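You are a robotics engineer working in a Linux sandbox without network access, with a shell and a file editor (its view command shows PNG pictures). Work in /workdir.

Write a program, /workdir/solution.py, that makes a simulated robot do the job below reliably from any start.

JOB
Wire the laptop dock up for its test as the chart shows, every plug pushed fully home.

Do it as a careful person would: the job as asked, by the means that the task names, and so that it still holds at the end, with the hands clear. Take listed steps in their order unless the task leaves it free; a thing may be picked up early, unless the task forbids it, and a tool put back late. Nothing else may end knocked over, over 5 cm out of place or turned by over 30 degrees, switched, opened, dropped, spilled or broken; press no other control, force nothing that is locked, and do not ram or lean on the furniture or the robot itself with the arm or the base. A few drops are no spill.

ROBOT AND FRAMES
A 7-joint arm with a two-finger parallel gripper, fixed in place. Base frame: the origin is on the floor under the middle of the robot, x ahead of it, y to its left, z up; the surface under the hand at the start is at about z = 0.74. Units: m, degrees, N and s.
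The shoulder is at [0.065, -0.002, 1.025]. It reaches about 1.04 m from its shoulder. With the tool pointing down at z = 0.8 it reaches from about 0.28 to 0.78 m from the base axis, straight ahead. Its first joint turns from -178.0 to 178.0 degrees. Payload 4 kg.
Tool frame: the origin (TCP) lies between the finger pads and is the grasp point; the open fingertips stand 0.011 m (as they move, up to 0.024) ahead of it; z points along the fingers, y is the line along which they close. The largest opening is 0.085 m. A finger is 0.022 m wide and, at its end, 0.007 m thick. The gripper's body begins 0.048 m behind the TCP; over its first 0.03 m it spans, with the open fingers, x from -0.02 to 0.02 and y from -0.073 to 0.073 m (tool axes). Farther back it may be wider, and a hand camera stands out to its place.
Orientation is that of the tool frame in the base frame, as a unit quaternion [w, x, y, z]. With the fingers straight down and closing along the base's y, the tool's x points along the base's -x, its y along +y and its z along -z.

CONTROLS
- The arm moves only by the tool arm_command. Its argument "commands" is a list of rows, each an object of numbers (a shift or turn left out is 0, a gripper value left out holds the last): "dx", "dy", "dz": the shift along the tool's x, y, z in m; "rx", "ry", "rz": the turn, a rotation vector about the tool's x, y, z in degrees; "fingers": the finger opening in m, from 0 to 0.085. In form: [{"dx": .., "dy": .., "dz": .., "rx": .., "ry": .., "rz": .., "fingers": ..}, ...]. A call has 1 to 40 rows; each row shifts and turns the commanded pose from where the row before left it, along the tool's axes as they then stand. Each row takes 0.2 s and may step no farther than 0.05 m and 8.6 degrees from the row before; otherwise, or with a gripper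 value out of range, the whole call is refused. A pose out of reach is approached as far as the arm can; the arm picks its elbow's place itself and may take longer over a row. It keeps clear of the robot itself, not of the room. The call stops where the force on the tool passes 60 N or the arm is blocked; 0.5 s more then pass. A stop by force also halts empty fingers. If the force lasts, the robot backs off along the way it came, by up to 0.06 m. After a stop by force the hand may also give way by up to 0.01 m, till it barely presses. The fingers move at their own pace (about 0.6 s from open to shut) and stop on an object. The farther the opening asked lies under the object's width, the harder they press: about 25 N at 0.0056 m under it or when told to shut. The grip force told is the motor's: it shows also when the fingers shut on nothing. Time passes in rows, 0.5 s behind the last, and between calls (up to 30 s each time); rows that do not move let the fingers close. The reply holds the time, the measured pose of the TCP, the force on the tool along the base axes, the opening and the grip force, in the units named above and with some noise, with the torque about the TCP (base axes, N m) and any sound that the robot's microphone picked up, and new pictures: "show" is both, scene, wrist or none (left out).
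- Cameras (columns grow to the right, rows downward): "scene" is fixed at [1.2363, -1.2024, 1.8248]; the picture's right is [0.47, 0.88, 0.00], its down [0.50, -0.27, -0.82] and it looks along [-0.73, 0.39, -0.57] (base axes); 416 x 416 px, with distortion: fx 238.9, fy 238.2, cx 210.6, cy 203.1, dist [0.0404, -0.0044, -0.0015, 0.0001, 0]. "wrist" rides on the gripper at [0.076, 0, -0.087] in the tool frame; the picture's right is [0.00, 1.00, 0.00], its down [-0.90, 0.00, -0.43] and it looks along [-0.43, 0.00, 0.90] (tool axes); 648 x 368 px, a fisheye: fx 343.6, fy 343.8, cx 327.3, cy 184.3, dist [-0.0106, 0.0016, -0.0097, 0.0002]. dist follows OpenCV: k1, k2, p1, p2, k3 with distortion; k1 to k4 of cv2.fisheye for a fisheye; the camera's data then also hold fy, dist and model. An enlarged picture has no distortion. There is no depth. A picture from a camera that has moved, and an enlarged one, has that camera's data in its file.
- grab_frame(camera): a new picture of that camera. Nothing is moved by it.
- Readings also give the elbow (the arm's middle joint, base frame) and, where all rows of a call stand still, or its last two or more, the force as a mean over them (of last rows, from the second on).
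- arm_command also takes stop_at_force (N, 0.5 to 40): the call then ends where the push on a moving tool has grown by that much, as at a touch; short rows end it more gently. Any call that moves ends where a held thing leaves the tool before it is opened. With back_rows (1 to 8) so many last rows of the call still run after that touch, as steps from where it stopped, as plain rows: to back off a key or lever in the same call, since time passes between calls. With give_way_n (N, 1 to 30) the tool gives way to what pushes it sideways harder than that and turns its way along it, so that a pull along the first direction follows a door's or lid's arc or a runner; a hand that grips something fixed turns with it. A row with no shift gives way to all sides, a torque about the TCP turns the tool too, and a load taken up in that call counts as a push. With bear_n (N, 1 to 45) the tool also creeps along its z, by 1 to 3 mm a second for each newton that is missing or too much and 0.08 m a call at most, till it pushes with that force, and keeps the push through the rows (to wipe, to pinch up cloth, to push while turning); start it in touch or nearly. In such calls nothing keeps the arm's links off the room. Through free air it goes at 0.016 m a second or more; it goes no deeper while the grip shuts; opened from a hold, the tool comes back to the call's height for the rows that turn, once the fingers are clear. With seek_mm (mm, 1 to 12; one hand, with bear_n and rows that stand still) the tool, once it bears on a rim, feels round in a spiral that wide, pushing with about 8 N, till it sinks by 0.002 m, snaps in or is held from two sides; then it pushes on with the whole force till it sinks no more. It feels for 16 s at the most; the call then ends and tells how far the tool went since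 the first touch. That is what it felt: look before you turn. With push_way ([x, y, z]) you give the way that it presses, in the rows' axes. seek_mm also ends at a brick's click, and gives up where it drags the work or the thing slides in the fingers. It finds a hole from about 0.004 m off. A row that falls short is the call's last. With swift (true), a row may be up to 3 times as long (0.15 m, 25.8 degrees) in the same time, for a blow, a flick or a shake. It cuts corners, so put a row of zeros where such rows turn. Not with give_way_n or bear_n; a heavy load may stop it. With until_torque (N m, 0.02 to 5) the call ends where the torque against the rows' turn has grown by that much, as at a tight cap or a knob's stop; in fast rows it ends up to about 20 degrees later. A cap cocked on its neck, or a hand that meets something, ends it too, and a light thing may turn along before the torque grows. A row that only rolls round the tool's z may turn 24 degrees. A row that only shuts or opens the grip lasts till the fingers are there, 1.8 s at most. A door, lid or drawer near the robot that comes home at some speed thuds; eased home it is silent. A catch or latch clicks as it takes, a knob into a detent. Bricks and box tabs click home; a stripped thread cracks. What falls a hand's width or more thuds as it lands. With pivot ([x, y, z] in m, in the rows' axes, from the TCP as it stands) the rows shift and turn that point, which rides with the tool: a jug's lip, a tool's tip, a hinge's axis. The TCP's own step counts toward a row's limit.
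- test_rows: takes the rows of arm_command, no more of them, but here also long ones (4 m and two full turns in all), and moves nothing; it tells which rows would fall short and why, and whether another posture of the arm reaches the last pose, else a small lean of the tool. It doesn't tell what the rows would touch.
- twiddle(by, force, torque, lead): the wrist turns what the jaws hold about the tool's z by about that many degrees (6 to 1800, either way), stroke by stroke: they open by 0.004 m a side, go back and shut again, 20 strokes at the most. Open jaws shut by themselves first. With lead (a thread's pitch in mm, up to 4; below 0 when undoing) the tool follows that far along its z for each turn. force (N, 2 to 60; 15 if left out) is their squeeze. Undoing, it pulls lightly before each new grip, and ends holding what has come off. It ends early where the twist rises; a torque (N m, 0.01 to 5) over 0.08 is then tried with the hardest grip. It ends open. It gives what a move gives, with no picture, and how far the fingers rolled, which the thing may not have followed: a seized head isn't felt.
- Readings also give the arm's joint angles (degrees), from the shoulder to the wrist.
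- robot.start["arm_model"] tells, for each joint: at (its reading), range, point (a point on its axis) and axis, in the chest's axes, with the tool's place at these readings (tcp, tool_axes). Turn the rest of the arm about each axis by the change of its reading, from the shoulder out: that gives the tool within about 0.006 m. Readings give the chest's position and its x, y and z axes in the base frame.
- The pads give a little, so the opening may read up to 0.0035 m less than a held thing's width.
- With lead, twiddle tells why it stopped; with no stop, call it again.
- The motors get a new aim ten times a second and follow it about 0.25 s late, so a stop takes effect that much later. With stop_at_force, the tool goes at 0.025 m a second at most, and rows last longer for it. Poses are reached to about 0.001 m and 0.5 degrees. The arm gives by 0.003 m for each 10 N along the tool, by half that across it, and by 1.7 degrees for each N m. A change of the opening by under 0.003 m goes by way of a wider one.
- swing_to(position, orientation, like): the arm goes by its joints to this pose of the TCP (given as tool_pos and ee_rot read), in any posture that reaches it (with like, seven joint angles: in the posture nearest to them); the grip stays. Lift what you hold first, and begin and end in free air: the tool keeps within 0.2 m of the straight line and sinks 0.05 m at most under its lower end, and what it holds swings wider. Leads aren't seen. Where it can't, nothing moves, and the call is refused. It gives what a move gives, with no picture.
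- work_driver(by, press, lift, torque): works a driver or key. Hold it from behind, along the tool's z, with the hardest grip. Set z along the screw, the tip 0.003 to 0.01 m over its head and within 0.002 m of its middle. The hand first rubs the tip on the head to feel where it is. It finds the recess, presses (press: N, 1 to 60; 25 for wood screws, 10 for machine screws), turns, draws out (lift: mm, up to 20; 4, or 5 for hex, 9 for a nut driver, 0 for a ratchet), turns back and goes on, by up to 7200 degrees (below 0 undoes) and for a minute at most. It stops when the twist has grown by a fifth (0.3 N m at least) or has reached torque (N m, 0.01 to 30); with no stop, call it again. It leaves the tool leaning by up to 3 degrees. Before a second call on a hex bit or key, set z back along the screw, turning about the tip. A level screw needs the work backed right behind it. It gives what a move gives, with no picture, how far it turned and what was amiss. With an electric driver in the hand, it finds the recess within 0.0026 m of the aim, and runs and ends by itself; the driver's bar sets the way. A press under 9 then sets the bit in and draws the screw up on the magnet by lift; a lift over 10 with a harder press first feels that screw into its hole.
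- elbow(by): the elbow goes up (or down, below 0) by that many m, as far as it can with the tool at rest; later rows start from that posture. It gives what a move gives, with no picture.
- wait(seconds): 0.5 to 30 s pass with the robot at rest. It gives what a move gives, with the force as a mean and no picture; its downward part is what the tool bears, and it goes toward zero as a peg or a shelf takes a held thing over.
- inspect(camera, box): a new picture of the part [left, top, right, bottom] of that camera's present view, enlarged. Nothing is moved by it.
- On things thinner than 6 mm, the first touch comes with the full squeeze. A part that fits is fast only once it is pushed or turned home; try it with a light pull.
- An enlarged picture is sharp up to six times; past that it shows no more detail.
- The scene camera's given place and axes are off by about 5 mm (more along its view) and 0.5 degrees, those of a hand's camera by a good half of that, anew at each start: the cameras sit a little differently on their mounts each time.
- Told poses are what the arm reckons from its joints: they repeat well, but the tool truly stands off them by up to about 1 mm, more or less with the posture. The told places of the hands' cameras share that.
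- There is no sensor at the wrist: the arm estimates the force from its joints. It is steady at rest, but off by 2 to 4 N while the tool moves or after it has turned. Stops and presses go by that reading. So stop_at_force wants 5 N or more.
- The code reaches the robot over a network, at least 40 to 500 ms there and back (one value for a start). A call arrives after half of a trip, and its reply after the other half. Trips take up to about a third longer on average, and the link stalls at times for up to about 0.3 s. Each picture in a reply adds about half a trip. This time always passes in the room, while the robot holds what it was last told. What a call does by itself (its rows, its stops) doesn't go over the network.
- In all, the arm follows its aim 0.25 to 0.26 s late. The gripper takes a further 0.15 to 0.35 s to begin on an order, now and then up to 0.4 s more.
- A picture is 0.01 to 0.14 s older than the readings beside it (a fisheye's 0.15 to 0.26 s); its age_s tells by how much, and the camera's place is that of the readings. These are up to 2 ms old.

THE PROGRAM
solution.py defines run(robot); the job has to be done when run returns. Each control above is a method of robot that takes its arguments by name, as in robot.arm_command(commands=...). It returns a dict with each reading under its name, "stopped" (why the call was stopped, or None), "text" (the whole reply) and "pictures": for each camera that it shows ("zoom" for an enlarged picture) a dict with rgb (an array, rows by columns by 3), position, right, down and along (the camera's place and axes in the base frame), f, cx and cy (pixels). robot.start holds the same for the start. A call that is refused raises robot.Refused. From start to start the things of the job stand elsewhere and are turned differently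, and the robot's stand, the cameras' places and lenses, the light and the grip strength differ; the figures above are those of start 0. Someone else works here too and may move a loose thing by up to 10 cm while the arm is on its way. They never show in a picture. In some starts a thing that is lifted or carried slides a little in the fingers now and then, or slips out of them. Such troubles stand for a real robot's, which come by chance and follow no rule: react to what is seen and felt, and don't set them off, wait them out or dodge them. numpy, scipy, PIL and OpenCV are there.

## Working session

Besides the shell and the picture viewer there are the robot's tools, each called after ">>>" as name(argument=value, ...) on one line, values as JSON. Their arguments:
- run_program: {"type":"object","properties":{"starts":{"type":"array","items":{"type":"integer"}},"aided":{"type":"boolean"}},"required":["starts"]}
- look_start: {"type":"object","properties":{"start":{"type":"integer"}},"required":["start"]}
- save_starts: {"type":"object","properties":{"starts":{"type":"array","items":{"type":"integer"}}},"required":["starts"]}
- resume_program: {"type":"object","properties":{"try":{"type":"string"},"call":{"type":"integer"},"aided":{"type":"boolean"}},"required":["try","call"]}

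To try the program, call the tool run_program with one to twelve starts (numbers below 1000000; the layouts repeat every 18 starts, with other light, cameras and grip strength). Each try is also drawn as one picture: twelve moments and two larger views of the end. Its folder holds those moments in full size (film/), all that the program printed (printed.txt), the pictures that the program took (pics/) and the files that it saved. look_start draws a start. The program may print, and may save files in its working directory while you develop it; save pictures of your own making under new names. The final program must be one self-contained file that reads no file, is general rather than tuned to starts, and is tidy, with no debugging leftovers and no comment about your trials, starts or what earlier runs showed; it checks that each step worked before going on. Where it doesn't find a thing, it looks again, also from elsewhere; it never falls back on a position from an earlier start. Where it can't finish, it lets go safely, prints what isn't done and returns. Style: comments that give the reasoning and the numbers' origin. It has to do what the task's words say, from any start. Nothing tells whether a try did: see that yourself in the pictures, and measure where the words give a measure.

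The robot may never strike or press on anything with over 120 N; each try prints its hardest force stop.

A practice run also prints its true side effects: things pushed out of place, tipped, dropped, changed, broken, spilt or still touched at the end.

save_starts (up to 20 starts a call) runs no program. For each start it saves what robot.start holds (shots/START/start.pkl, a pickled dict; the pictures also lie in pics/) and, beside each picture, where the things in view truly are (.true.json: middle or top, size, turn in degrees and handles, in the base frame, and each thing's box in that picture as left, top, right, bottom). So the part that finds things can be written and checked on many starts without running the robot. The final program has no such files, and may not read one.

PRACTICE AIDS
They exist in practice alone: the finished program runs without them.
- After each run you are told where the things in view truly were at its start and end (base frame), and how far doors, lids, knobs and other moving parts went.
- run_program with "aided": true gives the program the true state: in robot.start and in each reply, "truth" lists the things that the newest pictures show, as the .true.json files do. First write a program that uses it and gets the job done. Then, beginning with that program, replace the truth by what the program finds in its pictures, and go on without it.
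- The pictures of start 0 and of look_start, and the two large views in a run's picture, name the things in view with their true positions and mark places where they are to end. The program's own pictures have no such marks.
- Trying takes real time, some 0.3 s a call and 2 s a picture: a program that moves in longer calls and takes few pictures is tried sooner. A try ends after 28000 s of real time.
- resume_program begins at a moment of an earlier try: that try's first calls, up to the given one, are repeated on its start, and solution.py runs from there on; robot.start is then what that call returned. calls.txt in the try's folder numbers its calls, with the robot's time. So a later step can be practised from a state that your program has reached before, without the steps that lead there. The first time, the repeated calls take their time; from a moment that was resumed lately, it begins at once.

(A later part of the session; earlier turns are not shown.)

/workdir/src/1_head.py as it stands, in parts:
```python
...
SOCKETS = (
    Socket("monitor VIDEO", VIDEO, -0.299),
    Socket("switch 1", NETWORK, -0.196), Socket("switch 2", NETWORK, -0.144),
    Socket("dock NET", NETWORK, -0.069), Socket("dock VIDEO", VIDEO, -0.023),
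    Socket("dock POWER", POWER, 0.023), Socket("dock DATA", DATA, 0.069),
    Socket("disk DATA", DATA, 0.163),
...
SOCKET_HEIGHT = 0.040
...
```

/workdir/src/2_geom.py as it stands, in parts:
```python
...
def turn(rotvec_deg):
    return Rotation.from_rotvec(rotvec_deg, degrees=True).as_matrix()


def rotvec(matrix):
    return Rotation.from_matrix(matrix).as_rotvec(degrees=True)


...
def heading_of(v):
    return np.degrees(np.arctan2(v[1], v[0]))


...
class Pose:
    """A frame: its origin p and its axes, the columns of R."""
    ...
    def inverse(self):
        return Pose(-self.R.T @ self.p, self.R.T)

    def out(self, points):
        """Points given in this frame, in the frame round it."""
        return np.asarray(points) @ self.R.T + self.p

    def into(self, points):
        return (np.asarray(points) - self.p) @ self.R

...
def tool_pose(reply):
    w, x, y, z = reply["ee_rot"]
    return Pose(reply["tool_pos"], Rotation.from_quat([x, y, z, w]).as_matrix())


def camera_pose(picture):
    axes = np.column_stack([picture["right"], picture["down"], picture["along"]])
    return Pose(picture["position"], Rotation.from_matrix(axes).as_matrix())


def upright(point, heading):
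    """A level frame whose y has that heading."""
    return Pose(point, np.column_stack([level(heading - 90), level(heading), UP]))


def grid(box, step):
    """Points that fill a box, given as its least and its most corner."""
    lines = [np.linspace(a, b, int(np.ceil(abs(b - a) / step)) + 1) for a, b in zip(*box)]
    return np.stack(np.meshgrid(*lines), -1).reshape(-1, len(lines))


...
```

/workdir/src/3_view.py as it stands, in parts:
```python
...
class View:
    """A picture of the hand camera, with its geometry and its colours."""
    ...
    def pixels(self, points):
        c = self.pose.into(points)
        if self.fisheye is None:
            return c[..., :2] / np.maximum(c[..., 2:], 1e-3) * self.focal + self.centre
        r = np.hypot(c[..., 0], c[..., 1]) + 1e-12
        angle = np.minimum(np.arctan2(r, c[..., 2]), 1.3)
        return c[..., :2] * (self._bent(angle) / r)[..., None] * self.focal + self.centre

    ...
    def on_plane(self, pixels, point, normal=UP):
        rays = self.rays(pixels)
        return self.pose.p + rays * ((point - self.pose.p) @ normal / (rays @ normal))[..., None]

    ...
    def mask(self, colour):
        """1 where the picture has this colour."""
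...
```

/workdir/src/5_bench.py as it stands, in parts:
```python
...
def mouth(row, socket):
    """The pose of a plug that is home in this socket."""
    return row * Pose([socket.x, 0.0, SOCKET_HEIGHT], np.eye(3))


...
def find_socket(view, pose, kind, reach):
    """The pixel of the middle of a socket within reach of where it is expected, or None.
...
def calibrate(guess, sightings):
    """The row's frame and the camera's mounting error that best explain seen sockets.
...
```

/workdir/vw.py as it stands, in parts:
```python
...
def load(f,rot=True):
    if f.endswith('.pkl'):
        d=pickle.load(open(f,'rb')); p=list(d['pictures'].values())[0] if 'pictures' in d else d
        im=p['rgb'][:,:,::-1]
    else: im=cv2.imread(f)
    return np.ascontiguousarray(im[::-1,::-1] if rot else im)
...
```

>>> run_program(starts=[18,19,9,11,12,14,17], aided=true)

```text
start 18: the program ran to its end; ended at 75 s after 30 calls; force stops 0; side effects: none; picture: runs/007_start18/film.png
truly, at the start (base frame, m): yellow network lead middle [0.117, 0.416, 0.743]; yellow network plug middle [0.079, 0.484, 0.746], turned 1.0 degrees; yellow network plug middle [0.154, 0.485, 0.746], turned 1.0 degrees; black video lead middle [0.056, 0.356, 0.736]; black video plug middle [-0.059, 0.484, 0.745], turned -11.0 degrees; black video plug middle [0.213, 0.43, 0.746], turned -12.0 degrees; blue data lead middle [0.419, 0.469, 0.743]; blue data plug middle [0.348, 0.511, 0.745], turned 25.0 degrees; blue data plug middle [0.432, 0.55, 0.745], turned 25.0 degrees; red power lead middle [0.308, 0.383, 0.742]; red power plug middle [0.218, 0.539, 0.745], turned -25.0 degrees; red power plug middle [0.485, 0.417, 0.745], turned -24.0 degrees
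truly, at the end (base frame, m): yellow network lead middle [0.117, 0.416, 0.743]; yellow network plug middle [0.079, 0.484, 0.746], turned 1.0 degrees; yellow network plug middle [0.154, 0.485, 0.746], turned 1.0 degrees; black video lead middle [0.056, 0.356, 0.736]; black video plug middle [-0.059, 0.484, 0.745], turned -11.0 degrees; black video plug middle [0.213, 0.43, 0.746], turned -12.0 degrees; blue data lead middle [0.419, 0.469, 0.743]; blue data plug middle [0.348, 0.511, 0.745], turned 25.0 degrees; blue data plug middle [0.432, 0.55, 0.745], turned 25.0 degrees; red power lead middle [0.308, 0.383, 0.742]; red power plug middle [0.218, 0.539, 0.745], turned -25.0 degrees; red power plug middle [0.485, 0.417, 0.745], turned -24.0 degrees; blue banded hard disk middle [0.692, 0.423, 0.796], turned 0.0 degrees; wiring chart middle [0.177, 0.779, 0.915], turned 2.0 degrees; red banded hard disk middle [0.734, 0.423, 0.796], turned 0.0 degrees; yellow banded hard disk middle [0.776, 0.423, 0.796], turned 0.0 degrees

start 19: the program ran to its end; ended at 74 s after 37 calls; force stops 0; side effects: none; picture: runs/007_start19/film.png
truly, at the start (base frame, m): yellow network lead middle [0.187, 0.4, 0.743]; yellow network plug middle [0.242, 0.455, 0.746], turned -74.0 degrees; yellow network plug middle [0.263, 0.383, 0.746], turned -74.0 degrees; black video lead middle [0.159, 0.366, 0.742]; black video plug middle [0.142, 0.538, 0.745], turned -47.0 degrees; black video plug middle [0.329, 0.334, 0.745], turned -47.0 degrees; blue data lead middle [0.403, 0.17, 0.743]; blue data plug middle [0.424, 0.25, 0.745], turned -49.0 degrees; blue data plug middle [0.485, 0.179, 0.745], turned -49.0 degrees; red power lead middle [0.336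, 0.129, 0.742]; red power plug middle [0.373, 0.305, 0.745], turned -66.0 degrees; red power plug middle [0.491, 0.037, 0.745], turned -66.0 degrees; blue banded hard disk middle [0.612, -0.084, 0.796], turned -45.0 degrees; red banded hard disk middle [0.641, -0.114, 0.796], turned -45.0 degrees; wiring chart middle [0.559, 0.489, 0.915], turned -46.0 degrees
truly, at the end (base frame, m): yellow network lead middle [0.187, 0.4, 0.743]; yellow network plug middle [0.242, 0.455, 0.746], turned -74.0 degrees; yellow network plug middle [0.263, 0.383, 0.746], turned -74.0 degrees; black video lead middle [0.159, 0.366, 0.742]; black video plug middle [0.142, 0.538, 0.745], turned -47.0 degrees; black video plug middle [0.329, 0.334, 0.745], turned -47.0 degrees; blue data lead middle [0.403, 0.17, 0.743]; blue data plug middle [0.424, 0.25, 0.745], turned -49.0 degrees; blue data plug middle [0.485, 0.179, 0.745], turned -49.0 degrees; red power lead middle [0.336, 0.129, 0.742]; red power plug middle [0.373, 0.305, 0.745], turned -66.0 degrees; red power plug middle [0.491, 0.037, 0.745], turned -66.0 degrees; wiring chart middle [0.559, 0.489, 0.915], turned -46.0 degrees; blue banded hard disk middle [0.612, -0.084, 0.796], turned -45.0 degrees; red banded hard disk middle [0.641, -0.114, 0.796], turned -45.0 degrees; yellow banded hard disk middle [0.671, -0.144, 0.796], turned -45.0 degrees

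start 9: the program ran to its end; ended at 67 s after 30 calls; force stops 0; side effects: none; picture: runs/007_start9/film.png
truly, at the start (base frame, m): yellow network lead middle [0.345, 0.272, 0.744]; yellow network plug middle [0.358, 0.344, 0.747], turned -42.0 degrees; yellow network plug middle [0.421, 0.305, 0.746], turned -42.0 degrees; black video lead middle [0.306, 0.295, 0.744]; black video plug middle [0.278, 0.465, 0.745], turned -44.0 degrees; black video plug middle [0.475, 0.27, 0.745], turned -44.0 degrees; blue data lead middle [0.5, 0.125, 0.743]; blue data plug middle [0.582, 0.113, 0.745], turned -64.0 degrees; red power lead middle [0.514, 0.028, 0.742]; red power plug middle [0.457, 0.199, 0.745], turned -36.0 degrees; charging board middle [0.105, 0.646, 0.76], turned -45.0 degrees; blue port board middle [0.046, 0.586, 0.758], turned -45.0 degrees; wiring chart middle [0.711, 0.405, 0.915], turned -51.0 degrees
truly, at the end (base frame, m): yellow network lead middle [0.345, 0.272, 0.744]; yellow network plug middle [0.358, 0.344, 0.747], turned -42.0 degrees; yellow network plug middle [0.421, 0.305, 0.746], turned -42.0 degrees; black video lead middle [0.306, 0.295, 0.744]; black video plug middle [0.278, 0.465, 0.745], turned -44.0 degrees; black video plug middle [0.475, 0.27, 0.745], turned -44.0 degrees; blue data lead middle [0.5, 0.125, 0.743]; blue data plug middle [0.541, 0.197, 0.745], turned -64.0 degrees; blue data plug middle [0.582, 0.113, 0.745], turned -64.0 degrees; red power lead middle [0.514, 0.028, 0.742]; red power plug middle [0.457, 0.199, 0.745], turned -36.0 degrees; red power plug middle [0.694, 0.027, 0.745], turned -36.0 degrees; wiring chart middle [0.711, 0.405, 0.915], turned -51.0 degrees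; blue banded hard disk middle [0.753, -0.155, 0.796], turned -45.0 degrees; red banded hard disk middle [0.783, -0.185, 0.796], turned -45.0 degrees; yellow banded hard disk middle [0.812, -0.214, 0.796], turned -45.0 degrees

start 11: the program ran to its end; ended at 84 s after 40 calls; force stops 0; side effects: none; picture: runs/007_start11/film.png
truly, at the start (base frame, m): yellow network lead middle [0.263, 0.251, 0.745]; yellow network plug middle [0.292, 0.323, 0.746], turned -51.0 degrees; yellow network plug middle [0.34, 0.265, 0.747], turned -52.0 degrees; black video lead middle [0.237, 0.311, 0.743]; black video plug middle [0.209, 0.482, 0.745], turned -44.0 degrees; black video plug middle [0.408, 0.289, 0.745], turned -44.0 degrees; blue data lead middle [0.431, 0.074, 0.743]; blue data plug middle [0.416, 0.154, 0.745], turned -25.0 degrees; blue data plug middle [0.5, 0.119, 0.745], turned -23.0 degrees; red power lead middle [0.442, 0.046, 0.742]; red power plug middle [0.44, 0.226, 0.745], turned -50.0 degrees; red power plug middle [0.613, -0.009, 0.745], turned -54.0 degrees; blue banded hard disk middle [0.682, -0.155, 0.796], turned -45.0 degrees; red banded hard disk middle [0.712, -0.185, 0.796], turned -45.0 degrees; grooved wall middle [0.619, -0.322, 0.771], turned -45.0 degrees; grooved wall middle [0.663, -0.278, 0.771], turned -45.0 degrees
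truly, at the end (base frame, m): yellow network lead middle [0.263, 0.251, 0.745]; yellow network plug middle [0.292, 0.323, 0.746], turned -51.0 degrees; yellow network plug middle [0.34, 0.265, 0.747], turned -52.0 degrees; black video lead middle [0.237, 0.311, 0.743]; black video plug middle [0.209, 0.482, 0.745], turned -44.0 degrees; black video plug middle [0.408, 0.289, 0.745], turned -44.0 degrees; blue data lead middle [0.431, 0.074, 0.743]; blue data plug middle [0.416, 0.154, 0.745], turned -25.0 degrees; blue data plug middle [0.5, 0.119, 0.745], turned -23.0 degrees; red power lead middle [0.442, 0.046, 0.742]; red power plug middle [0.44, 0.226, 0.745], turned -50.0 degrees; red power plug middle [0.613, -0.009, 0.745], turned -54.0 degrees; wiring chart middle [0.643, 0.417, 0.915], turned -43.0 degrees; blue banded hard disk middle [0.682, -0.155, 0.796], turned -45.0 degrees; red banded hard disk middle [0.712, -0.185, 0.796], turned -45.0 degrees; yellow banded hard disk middle [0.742, -0.214, 0.796], turned -45.0 degrees

start 12: the program ran to its end; ended at 63 s after 35 calls; force stops 0; side effects: none; picture: runs/007_start12/film.png
truly, at the start (base frame, m): yellow network lead middle [0.327, 0.243, 0.743]; yellow network plug middle [0.303, 0.317, 0.746], turned -11.0 degrees; yellow network plug middle [0.377, 0.303, 0.746], turned -11.0 degrees; black video lead middle [0.219, 0.254, 0.742]; black video plug middle [0.24, 0.425, 0.745], turned -60.0 degrees; black video plug middle [0.378, 0.185, 0.745], turned -60.0 degrees; blue data lead middle [0.495, 0.093, 0.743]; blue data plug middle [0.51, 0.174, 0.745], turned -45.0 degrees; blue data plug middle [0.576, 0.108, 0.745], turned -45.0 degrees; red power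 lead middle [0.46, -0.044, 0.731]; red power plug middle [0.38, 0.118, 0.746], turned -29.0 degrees; red power plug middle [0.637, -0.024, 0.745], turned -29.0 degrees; blue banded hard disk middle [0.718, -0.19, 0.796], turned -45.0 degrees; red banded hard disk middle [0.747, -0.22, 0.796], turned -45.0 degrees; grooved wall middle [0.654, -0.357, 0.771], turned -45.0 degrees; grooved wall middle [0.698, -0.313, 0.771], turned -45.0 degrees
truly, at the end (base frame, m): yellow network lead middle [0.327, 0.243, 0.743]; yellow network plug middle [0.303, 0.317, 0.746], turned -11.0 degrees; yellow network plug middle [0.377, 0.303, 0.746], turned -11.0 degrees; black video lead middle [0.219, 0.254, 0.742]; black video plug middle [0.24, 0.425, 0.745], turned -60.0 degrees; black video plug middle [0.378, 0.185, 0.745], turned -60.0 degrees; blue data lead middle [0.495, 0.093, 0.743]; blue data plug middle [0.51, 0.174, 0.745], turned -45.0 degrees; blue data plug middle [0.576, 0.108, 0.745], turned -45.0 degrees; red power lead middle [0.46, -0.044, 0.731]; red power plug middle [0.38, 0.118, 0.746], turned -29.0 degrees; red power plug middle [0.637, -0.024, 0.745], turned -29.0 degrees; wiring chart middle [0.701, 0.335, 0.915], turned -38.0 degrees; blue banded hard disk middle [0.718, -0.19, 0.796], turned -45.0 degrees; red banded hard disk middle [0.747, -0.22, 0.796], turned -45.0 degrees; yellow banded hard disk middle [0.777, -0.25, 0.796], turned -45.0 degrees

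start 14: the program ran to its end; ended at 94 s after 38 calls; force stops 0; side effects: none; picture: runs/007_start14/film.png
truly, at the start (base frame, m): yellow network lead middle [0.349, 0.463, 0.743]; yellow network plug middle [0.358, 0.54, 0.746], turned -35.0 degrees; yellow network plug middle [0.419, 0.497, 0.746], turned -35.0 degrees; black video lead middle [0.29, 0.438, 0.742]; black video plug middle [0.266, 0.609, 0.745], turned -45.0 degrees; black video plug middle [0.461, 0.412, 0.745], turned -45.0 degrees; blue data lead middle [0.523, 0.278, 0.743]; blue data plug middle [0.532, 0.36, 0.745], turned -40.0 degrees; blue data plug middle [0.603, 0.3, 0.745], turned -40.0 degrees; red power lead middle [0.497, 0.209, 0.742]; red power plug middle [0.508, 0.389, 0.745], turned -58.0 degrees; red power plug middle [0.663, 0.14, 0.745], turned -58.0 degrees; wiring chart middle [0.661, 0.57, 0.915], turned -40.0 degrees
truly, at the end (base frame, m): yellow network lead middle [0.349, 0.463, 0.743]; yellow network plug middle [0.358, 0.54, 0.746], turned -35.0 degrees; yellow network plug middle [0.419, 0.497, 0.746], turned -35.0 degrees; black video lead middle [0.29, 0.438, 0.742]; black video plug middle [0.266, 0.609, 0.745], turned -45.0 degrees; black video plug middle [0.461, 0.412, 0.745], turned -45.0 degrees; blue data lead middle [0.523, 0.278, 0.743]; blue data plug middle [0.532, 0.36, 0.745], turned -40.0 degrees; blue data plug middle [0.603, 0.3, 0.745], turned -40.0 degrees; red power lead middle [0.497, 0.209, 0.742]; red power plug middle [0.508, 0.389, 0.745], turned -58.0 degrees; red power plug middle [0.663, 0.14, 0.745], turned -58.0 degrees; wiring chart middle [0.661, 0.57, 0.915], turned -40.0 degrees; blue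 banded hard disk middle [0.753, -0.013, 0.796], turned -45.0 degrees; red banded hard disk middle [0.783, -0.043, 0.796], turned -45.0 degrees; yellow banded hard disk middle [0.812, -0.073, 0.796], turned -45.0 degrees

start 17: the program ran to its end; ended at 86 s after 37 calls; force stops 0; side effects: none; picture: runs/007_start17/film.png
truly, at the start (base frame, m): yellow network lead middle [0.298, 0.279, 0.743]; yellow network plug middle [0.34, 0.345, 0.746], turned -61.0 degrees; yellow network plug middle [0.376, 0.279, 0.746], turned -61.0 degrees; black video lead middle [0.178, 0.245, 0.734]; black video plug middle [0.167, 0.416, 0.745], turned -50.0 degrees; black video plug middle [0.345, 0.204, 0.745], turned -49.0 degrees; blue data lead middle [0.432, 0.098, 0.743]; blue data plug middle [0.515, 0.105, 0.745], turned -50.0 degrees; red power lead middle [0.454, 0.055, 0.742]; blue port board middle [-0.025, 0.586, 0.758], turned -45.0 degrees; charging board middle [0.035, 0.646, 0.76], turned -45.0 degrees; yellow clock cell middle [-0.001, 0.681, 0.757], turned -45.0 degrees; pink parts rest middle [-0.033, 0.646, 0.747], turned -45.0 degrees
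truly, at the end (base frame, m): yellow network lead middle [0.298, 0.279, 0.743]; yellow network plug middle [0.34, 0.345, 0.746], turned -61.0 degrees; yellow network plug middle [0.376, 0.279, 0.746], turned -61.0 degrees; black video lead middle [0.178, 0.245, 0.734]; black video plug middle [0.167, 0.416, 0.745], turned -50.0 degrees; black video plug middle [0.345, 0.204, 0.745], turned -49.0 degrees; blue data lead middle [0.432, 0.098, 0.743]; blue data plug middle [0.455, 0.177, 0.745], turned -50.0 degrees; blue data plug middle [0.515, 0.105, 0.745], turned -50.0 degrees; red power lead middle [0.454, 0.055, 0.742]; red power plug middle [0.44, 0.234, 0.745], turned -50.0 degrees; red power plug middle [0.628, 0.009, 0.745], turned -50.0 degrees; wiring chart middle [0.667, 0.408, 0.915], turned -47.0 degrees; blue banded hard disk middle [0.682, -0.155, 0.796], turned -45.0 degrees; red banded hard disk middle [0.712, -0.185, 0.796], turned -45.0 degrees; yellow banded hard disk middle [0.742, -0.214, 0.796], turned -45.0 degrees
```

```bash
cd /workdir; for d in runs/007*; do echo $d; grep  "match_row\|real sec\|REF\|ROW\|chart" $d/log.txt | cut -c1-200; grep calib $d/log.txt | tail -1; done
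```

```text
runs/007_start11
-- swing_to REFUSED it found no way there; nothing moved
-- swing_to REFUSED it found no way there; nothing moved
# [11] match_row 0.7049 [0.4649 0.3012 0.744 ]
# [32] ROW [0.4634 0.3002 0.7412] 44.7558 [ 0.0006 -0.0027  0.002 ] [ 0.1057 -0.0963 -0.1564] [0.9916 1.0112 0.9972]
# [34] chart teal 0.7393 [155]
# [34] chart orange 0.7504 [144]
# [38] real seconds 63.0451 cpu 4.1621
# [32] calib 24 [-1.5    -1.0786 -2.8205  0.2328  0.6403 -2.7404  2.0212  0.1057 -0.0963 -0.1564] 0.0013 0.0002
runs/007_start12
-- swing_to REFUSED it found no way there; nothing moved
-- swing_to REFUSED it found no way there; nothing moved
# [13] match_row 0.7527 [0.4998 0.2695 0.74  ]
# [27] ROW [0.4993 0.266  0.7418] 44.9643 [-0.0026 -0.0006 -0.0016] [-0.0891 -0.1553 -0.1562] [1.0388 1.0222 0.939 ]
# [29] chart teal 0.7441 [172]
# [29] chart orange 0.756 [138]
# [33] real seconds 51.2087 cpu 4.0718
# [27] calib 24 [-0.5289 -3.5203  1.8429  0.2016 -2.5544 -0.5938 -1.6054 -0.0891 -0.1553 -0.1562] 0.001 0.0001
runs/007_start14
# [5] match_row 0.7436 [0.5329 0.4389 0.74  ]
# [27] ROW [0.5357 0.4417 0.7418] 44.8697 [0.0004 0.0019 0.0014] [-0.2684 -0.0691  0.1674] [1.0132 1.0185 0.9683]
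# [29] chart teal 0.7384 [191]
# [29] chart orange 0.7506 [168]
# [38] real seconds 70.5251 cpu 4.3609
# [27] calib 24 [ 2.7473  2.7478  1.8492 -0.4369  0.3688  1.856   1.4415 -0.2684 -0.0691  0.1674] 0.0009 0.0001
runs/007_start17
# [7] match_row 0.7636 [0.4661 0.3    0.742 ]
# [31] ROW [0.4637 0.301  0.7404] 45.013 [ 0.0001 -0.002   0.0024] [-0.1262  0.366  -0.0854] [1.0239 1.012  0.9641]
# [33] chart teal 0.7377 [141]
# [33] chart orange 0.7471 [143]
# [37] real seconds 67.9888 cpu 4.6062
# [31] calib 24 [-2.3612  0.9519 -1.6112  0.325   0.064  -2.0093  2.4315 -0.1262  0.366  -0.0854] 0.0009 0.0002
runs/007_start18
# [5] match_row 0.7642 [0.2149 0.5934 0.742 ]
# [24] ROW [0.2152 0.5908 0.7416] 89.9475 [-0.0011 -0.0035 -0.0028] [-0.1737 -0.0266  0.0483] [1.0276 0.9885 0.9839]
# [26] chart teal 0.7318 [175]
# [26] chart orange 0.7519 [155]
# [30] real seconds 58.8582 cpu 4.302
# [24] calib 24 [ 0.2412 -2.5353 -0.3995 -0.0798 -1.1129 -3.5049 -2.7518 -0.1737 -0.0266  0.0483] 0.0011 0.0002
runs/007_start19
# [5] match_row 0.7174 [0.3899 0.3721 0.746 ]
# [31] ROW [0.3941 0.3713 0.7415] 44.9657 [-0.0051 -0.0042  0.0053] [-0.2968  0.2687  0.0043] [1.0308 1.0189 0.9503]
# [33] chart teal 0.7342 [177]
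# [33] chart orange 0.7512 [173]
# [37] real seconds 57.3191 cpu 3.9671
# [31] calib 24 [ 4.1895 -0.7497 -4.5221  0.0734 -5.1007 -4.2387  5.3056 -0.2968  0.2687  0.0043] 0.0009 0.0002
runs/007_start9
# [5] match_row 0.7392 [0.5343 0.3015 0.74  ]
# [24] ROW [0.5337 0.3012 0.7414] 44.9863 [-0.0012  0.0003 -0.0006] [-0.1767  0.2067 -0.1655] [0.985 1.026 0.989]
# [26] chart teal 0.7368 [145]
# [26] chart orange 0.7422 [192]
# [30] real seconds 53.9341 cpu 4.4823
# [24] calib 24 [-0.577  -0.2151  1.3735  0.4001 -1.214   0.3495 -0.6277 -0.1767  0.2067 -0.1655] 0.0008 0.0001
```

```bash
cd /workdir; cat > dev.py <<'E'
import glob,re,pickle,sys,vw
for _f in sorted(glob.glob('/workdir/src/[1-9]_*.py')): exec(compile(open(_f).read(),_f,'exec'))
np.set_printoptions(precision=4,suppress=True,linewidth=200)
QUIET=[False]
def dbg(*a):
    if not QUIET[0]: print(*[round(float(x),4) if isinstance(x,(float,np.floating)) else x for x in a])
class Run:
    def __init__(s,d):
        s.d=d; s.log=open(d+'/log.txt').read().split('\n')
        s.start=pickle.load(open(d+'/c000.pkl','rb'))
        s.mount=tool_pose(s.start).inverse()*camera_pose(s.start['pictures']['wrist'])
        l=[x for x in s.log if ' ROW ' in x][-1]; s.ncal=int(re.match(r'# \[(\d+)',l)[1])
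        v=np.array(re.findall(r'-?\d+\.?\d*',l.split('ROW')[1]),float)
        s.row=upright(v[:3],v[3]); s.err=Pose(v[4:7],turn(v[7:10])); s.white=v[10:13]
        s.pics=[int(f[-7:-4]) for f in sorted(glob.glob(d+'/c[0-9][0-9][0-9].pkl'))][1:]
        s.open={}; w=0.085
        for l in s.log:
            m=re.match(r'(\d+) ',l)
            if m:
                g=re.search(r'gripper_width: ([-\d.]+)',l)
                if g: w=float(g[1])
                s.open[int(m[1])]=w
    def raw(s,n): return pickle.load(open(f'{s.d}/c{n:03d}.pkl','rb'))
    def view(s,n):
        return View(list(s.raw(n)['pictures'].values())[0],s.err,s.white,s.open[n],s.mount)
def bgr(v): return np.uint8(np.clip(v.rgb,0,255))[:,:,::-1].copy()
def up(im): return np.ascontiguousarray(im[::-1,::-1])
E
cat > t2.py <<'E'
from dev import *
QUIET[0]=True
res={s.name:[] for s in SOCKETS}; byv={}
for d in sorted(glob.glob('runs/007*')):
    r=Run(d); S=[]
    ns=[n for n in r.pics if n<=r.ncal][-6:]
    row=Pose(r.row.p*[1,1,0]+[0,0,0.7813-SOCKET_HEIGHT],r.row.R)
    for k,(n,x) in enumerate(zip(ns,(0,0,0.19,0,0,-0.19))):
        v=r.view(n); v.k=k
        for s in SOCKETS:
            if abs(s.x-x)<0.13:
                px=find_socket(v,mouth(row,s),s.kind,0.005)
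                if px is not None: S.append((v,s,px))
    row,err,mf=calibrate(row,S)
    print(d,row.p,round(heading_of(row.R[:,1]),2),err.p,rotvec(err.R),round(mf,5),len(S))
    for v,s,px in S:
        e=mouth(row,s).into(v.on_plane(px,row.p,row.R[:,1]))*1000; res[s.name].append(e); byv.setdefault(v.k,[]).append(e)
for k,v in res.items(): print(k,np.mean(v,0).round(2),np.std(v,0).round(2))
for k,v in byv.items(): print(k,np.mean(v,0).round(2),np.std(v,0).round(2))
ims=[]
for d in sorted(glob.glob('runs/007*'))[:4]:
    r=Run(d)
    for n in r.pics[-2:]:
        v=r.view(n); im=bgr(v)
        for c,col in (('yellow',(0,255,255)),('red',(0,0,255)),('blue',(255,0,0)),('black',(255,0,255))): im[v.mask(c)>0]=col
        im[v.unhidden<1]//=2; im[v.unhidden<1,1]+=60
        for P in grid([[-0.43,-0.26,0],[0.39,0,0]],0.01):
            if P[0]<-0.429 or P[0]>0.389 or P[1]<-0.259 or P[1]>-0.001: cv2.circle(im,tuple(np.int32(v.pixels(r.row.out(P)))),1,(0,255,0),-1)
        ims.append(up(im))
cv2.imwrite('v/a.png',vw.grid(ims,2))
E
python3 t2.py
```

```text
runs/007_start11 [0.4634 0.3002 0.7412] 44.76 [ 0.0006 -0.0028  0.002 ] [ 0.1048 -0.0974 -0.1579] 0.00021 24
runs/007_start12 [0.4993 0.266  0.7419] 44.96 [-0.0026 -0.0005 -0.0016] [-0.0861 -0.1545 -0.1522] 0.0001 24
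runs/007_start14 [0.5357 0.4417 0.7419] 44.87 [0.0003 0.0019 0.0014] [-0.2637 -0.0635  0.1741] 0.00011 24
runs/007_start17 [0.4637 0.301  0.7404] 45.01 [ 0.0001 -0.002   0.0024] [-0.1256  0.3651 -0.086 ] 0.00018 24
runs/007_start18 [0.2152 0.5908 0.7416] 89.95 [-0.0011 -0.0035 -0.0028] [-0.1721 -0.0266  0.0478] 0.00016 24
runs/007_start19 [0.3941 0.3713 0.7414] 44.97 [-0.0051 -0.0043  0.0053] [-0.2983  0.2651  0.0037] 0.00015 24
runs/007_start9 [0.5337 0.3012 0.7414] 44.99 [-0.0012  0.0004 -0.0006] [-0.1744  0.2084 -0.1627] 0.00013 24
monitor VIDEO [-0.74  0.   -0.14] [0.26 0.   0.16]
switch 1 [ 0.05 -0.   -0.11] [0.22 0.   0.16]
switch 2 [-0.11 -0.   -0.07] [0.22 0.   0.16]
dock NET [ 0.14 -0.   -0.  ] [0.3  0.   0.23]
dock VIDEO [ 0.12 -0.    0.04] [0.17 0.   0.2 ]
dock POWER [-0.03 -0.    0.02] [0.18 0.   0.2 ]
dock DATA [-0.02  0.    0.06] [0.32 0.   0.22]
disk DATA [-0.86  0.    0.04] [0.23 0.   0.21]
supply 12 V [-0.26  0.   -0.04] [0.13 0.   0.15]
supply 19 V [ 0.51 -0.   -0.05] [0.07 0.   0.11]
0 [ 0.02 -0.    0.04] [0.31 0.   0.26]
1 [ 0.04 -0.    0.03] [0.19 0.   0.25]
2 [-0.05  0.    0.01] [0.59 0.   0.2 ]
3 [-0.02  0.    0.  ] [0.17 0.   0.13]
4 [0.17 0.   0.06] [0.2  0.   0.17]
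5 [-0.29 -0.   -0.09] [0.38 0.   0.17]
```

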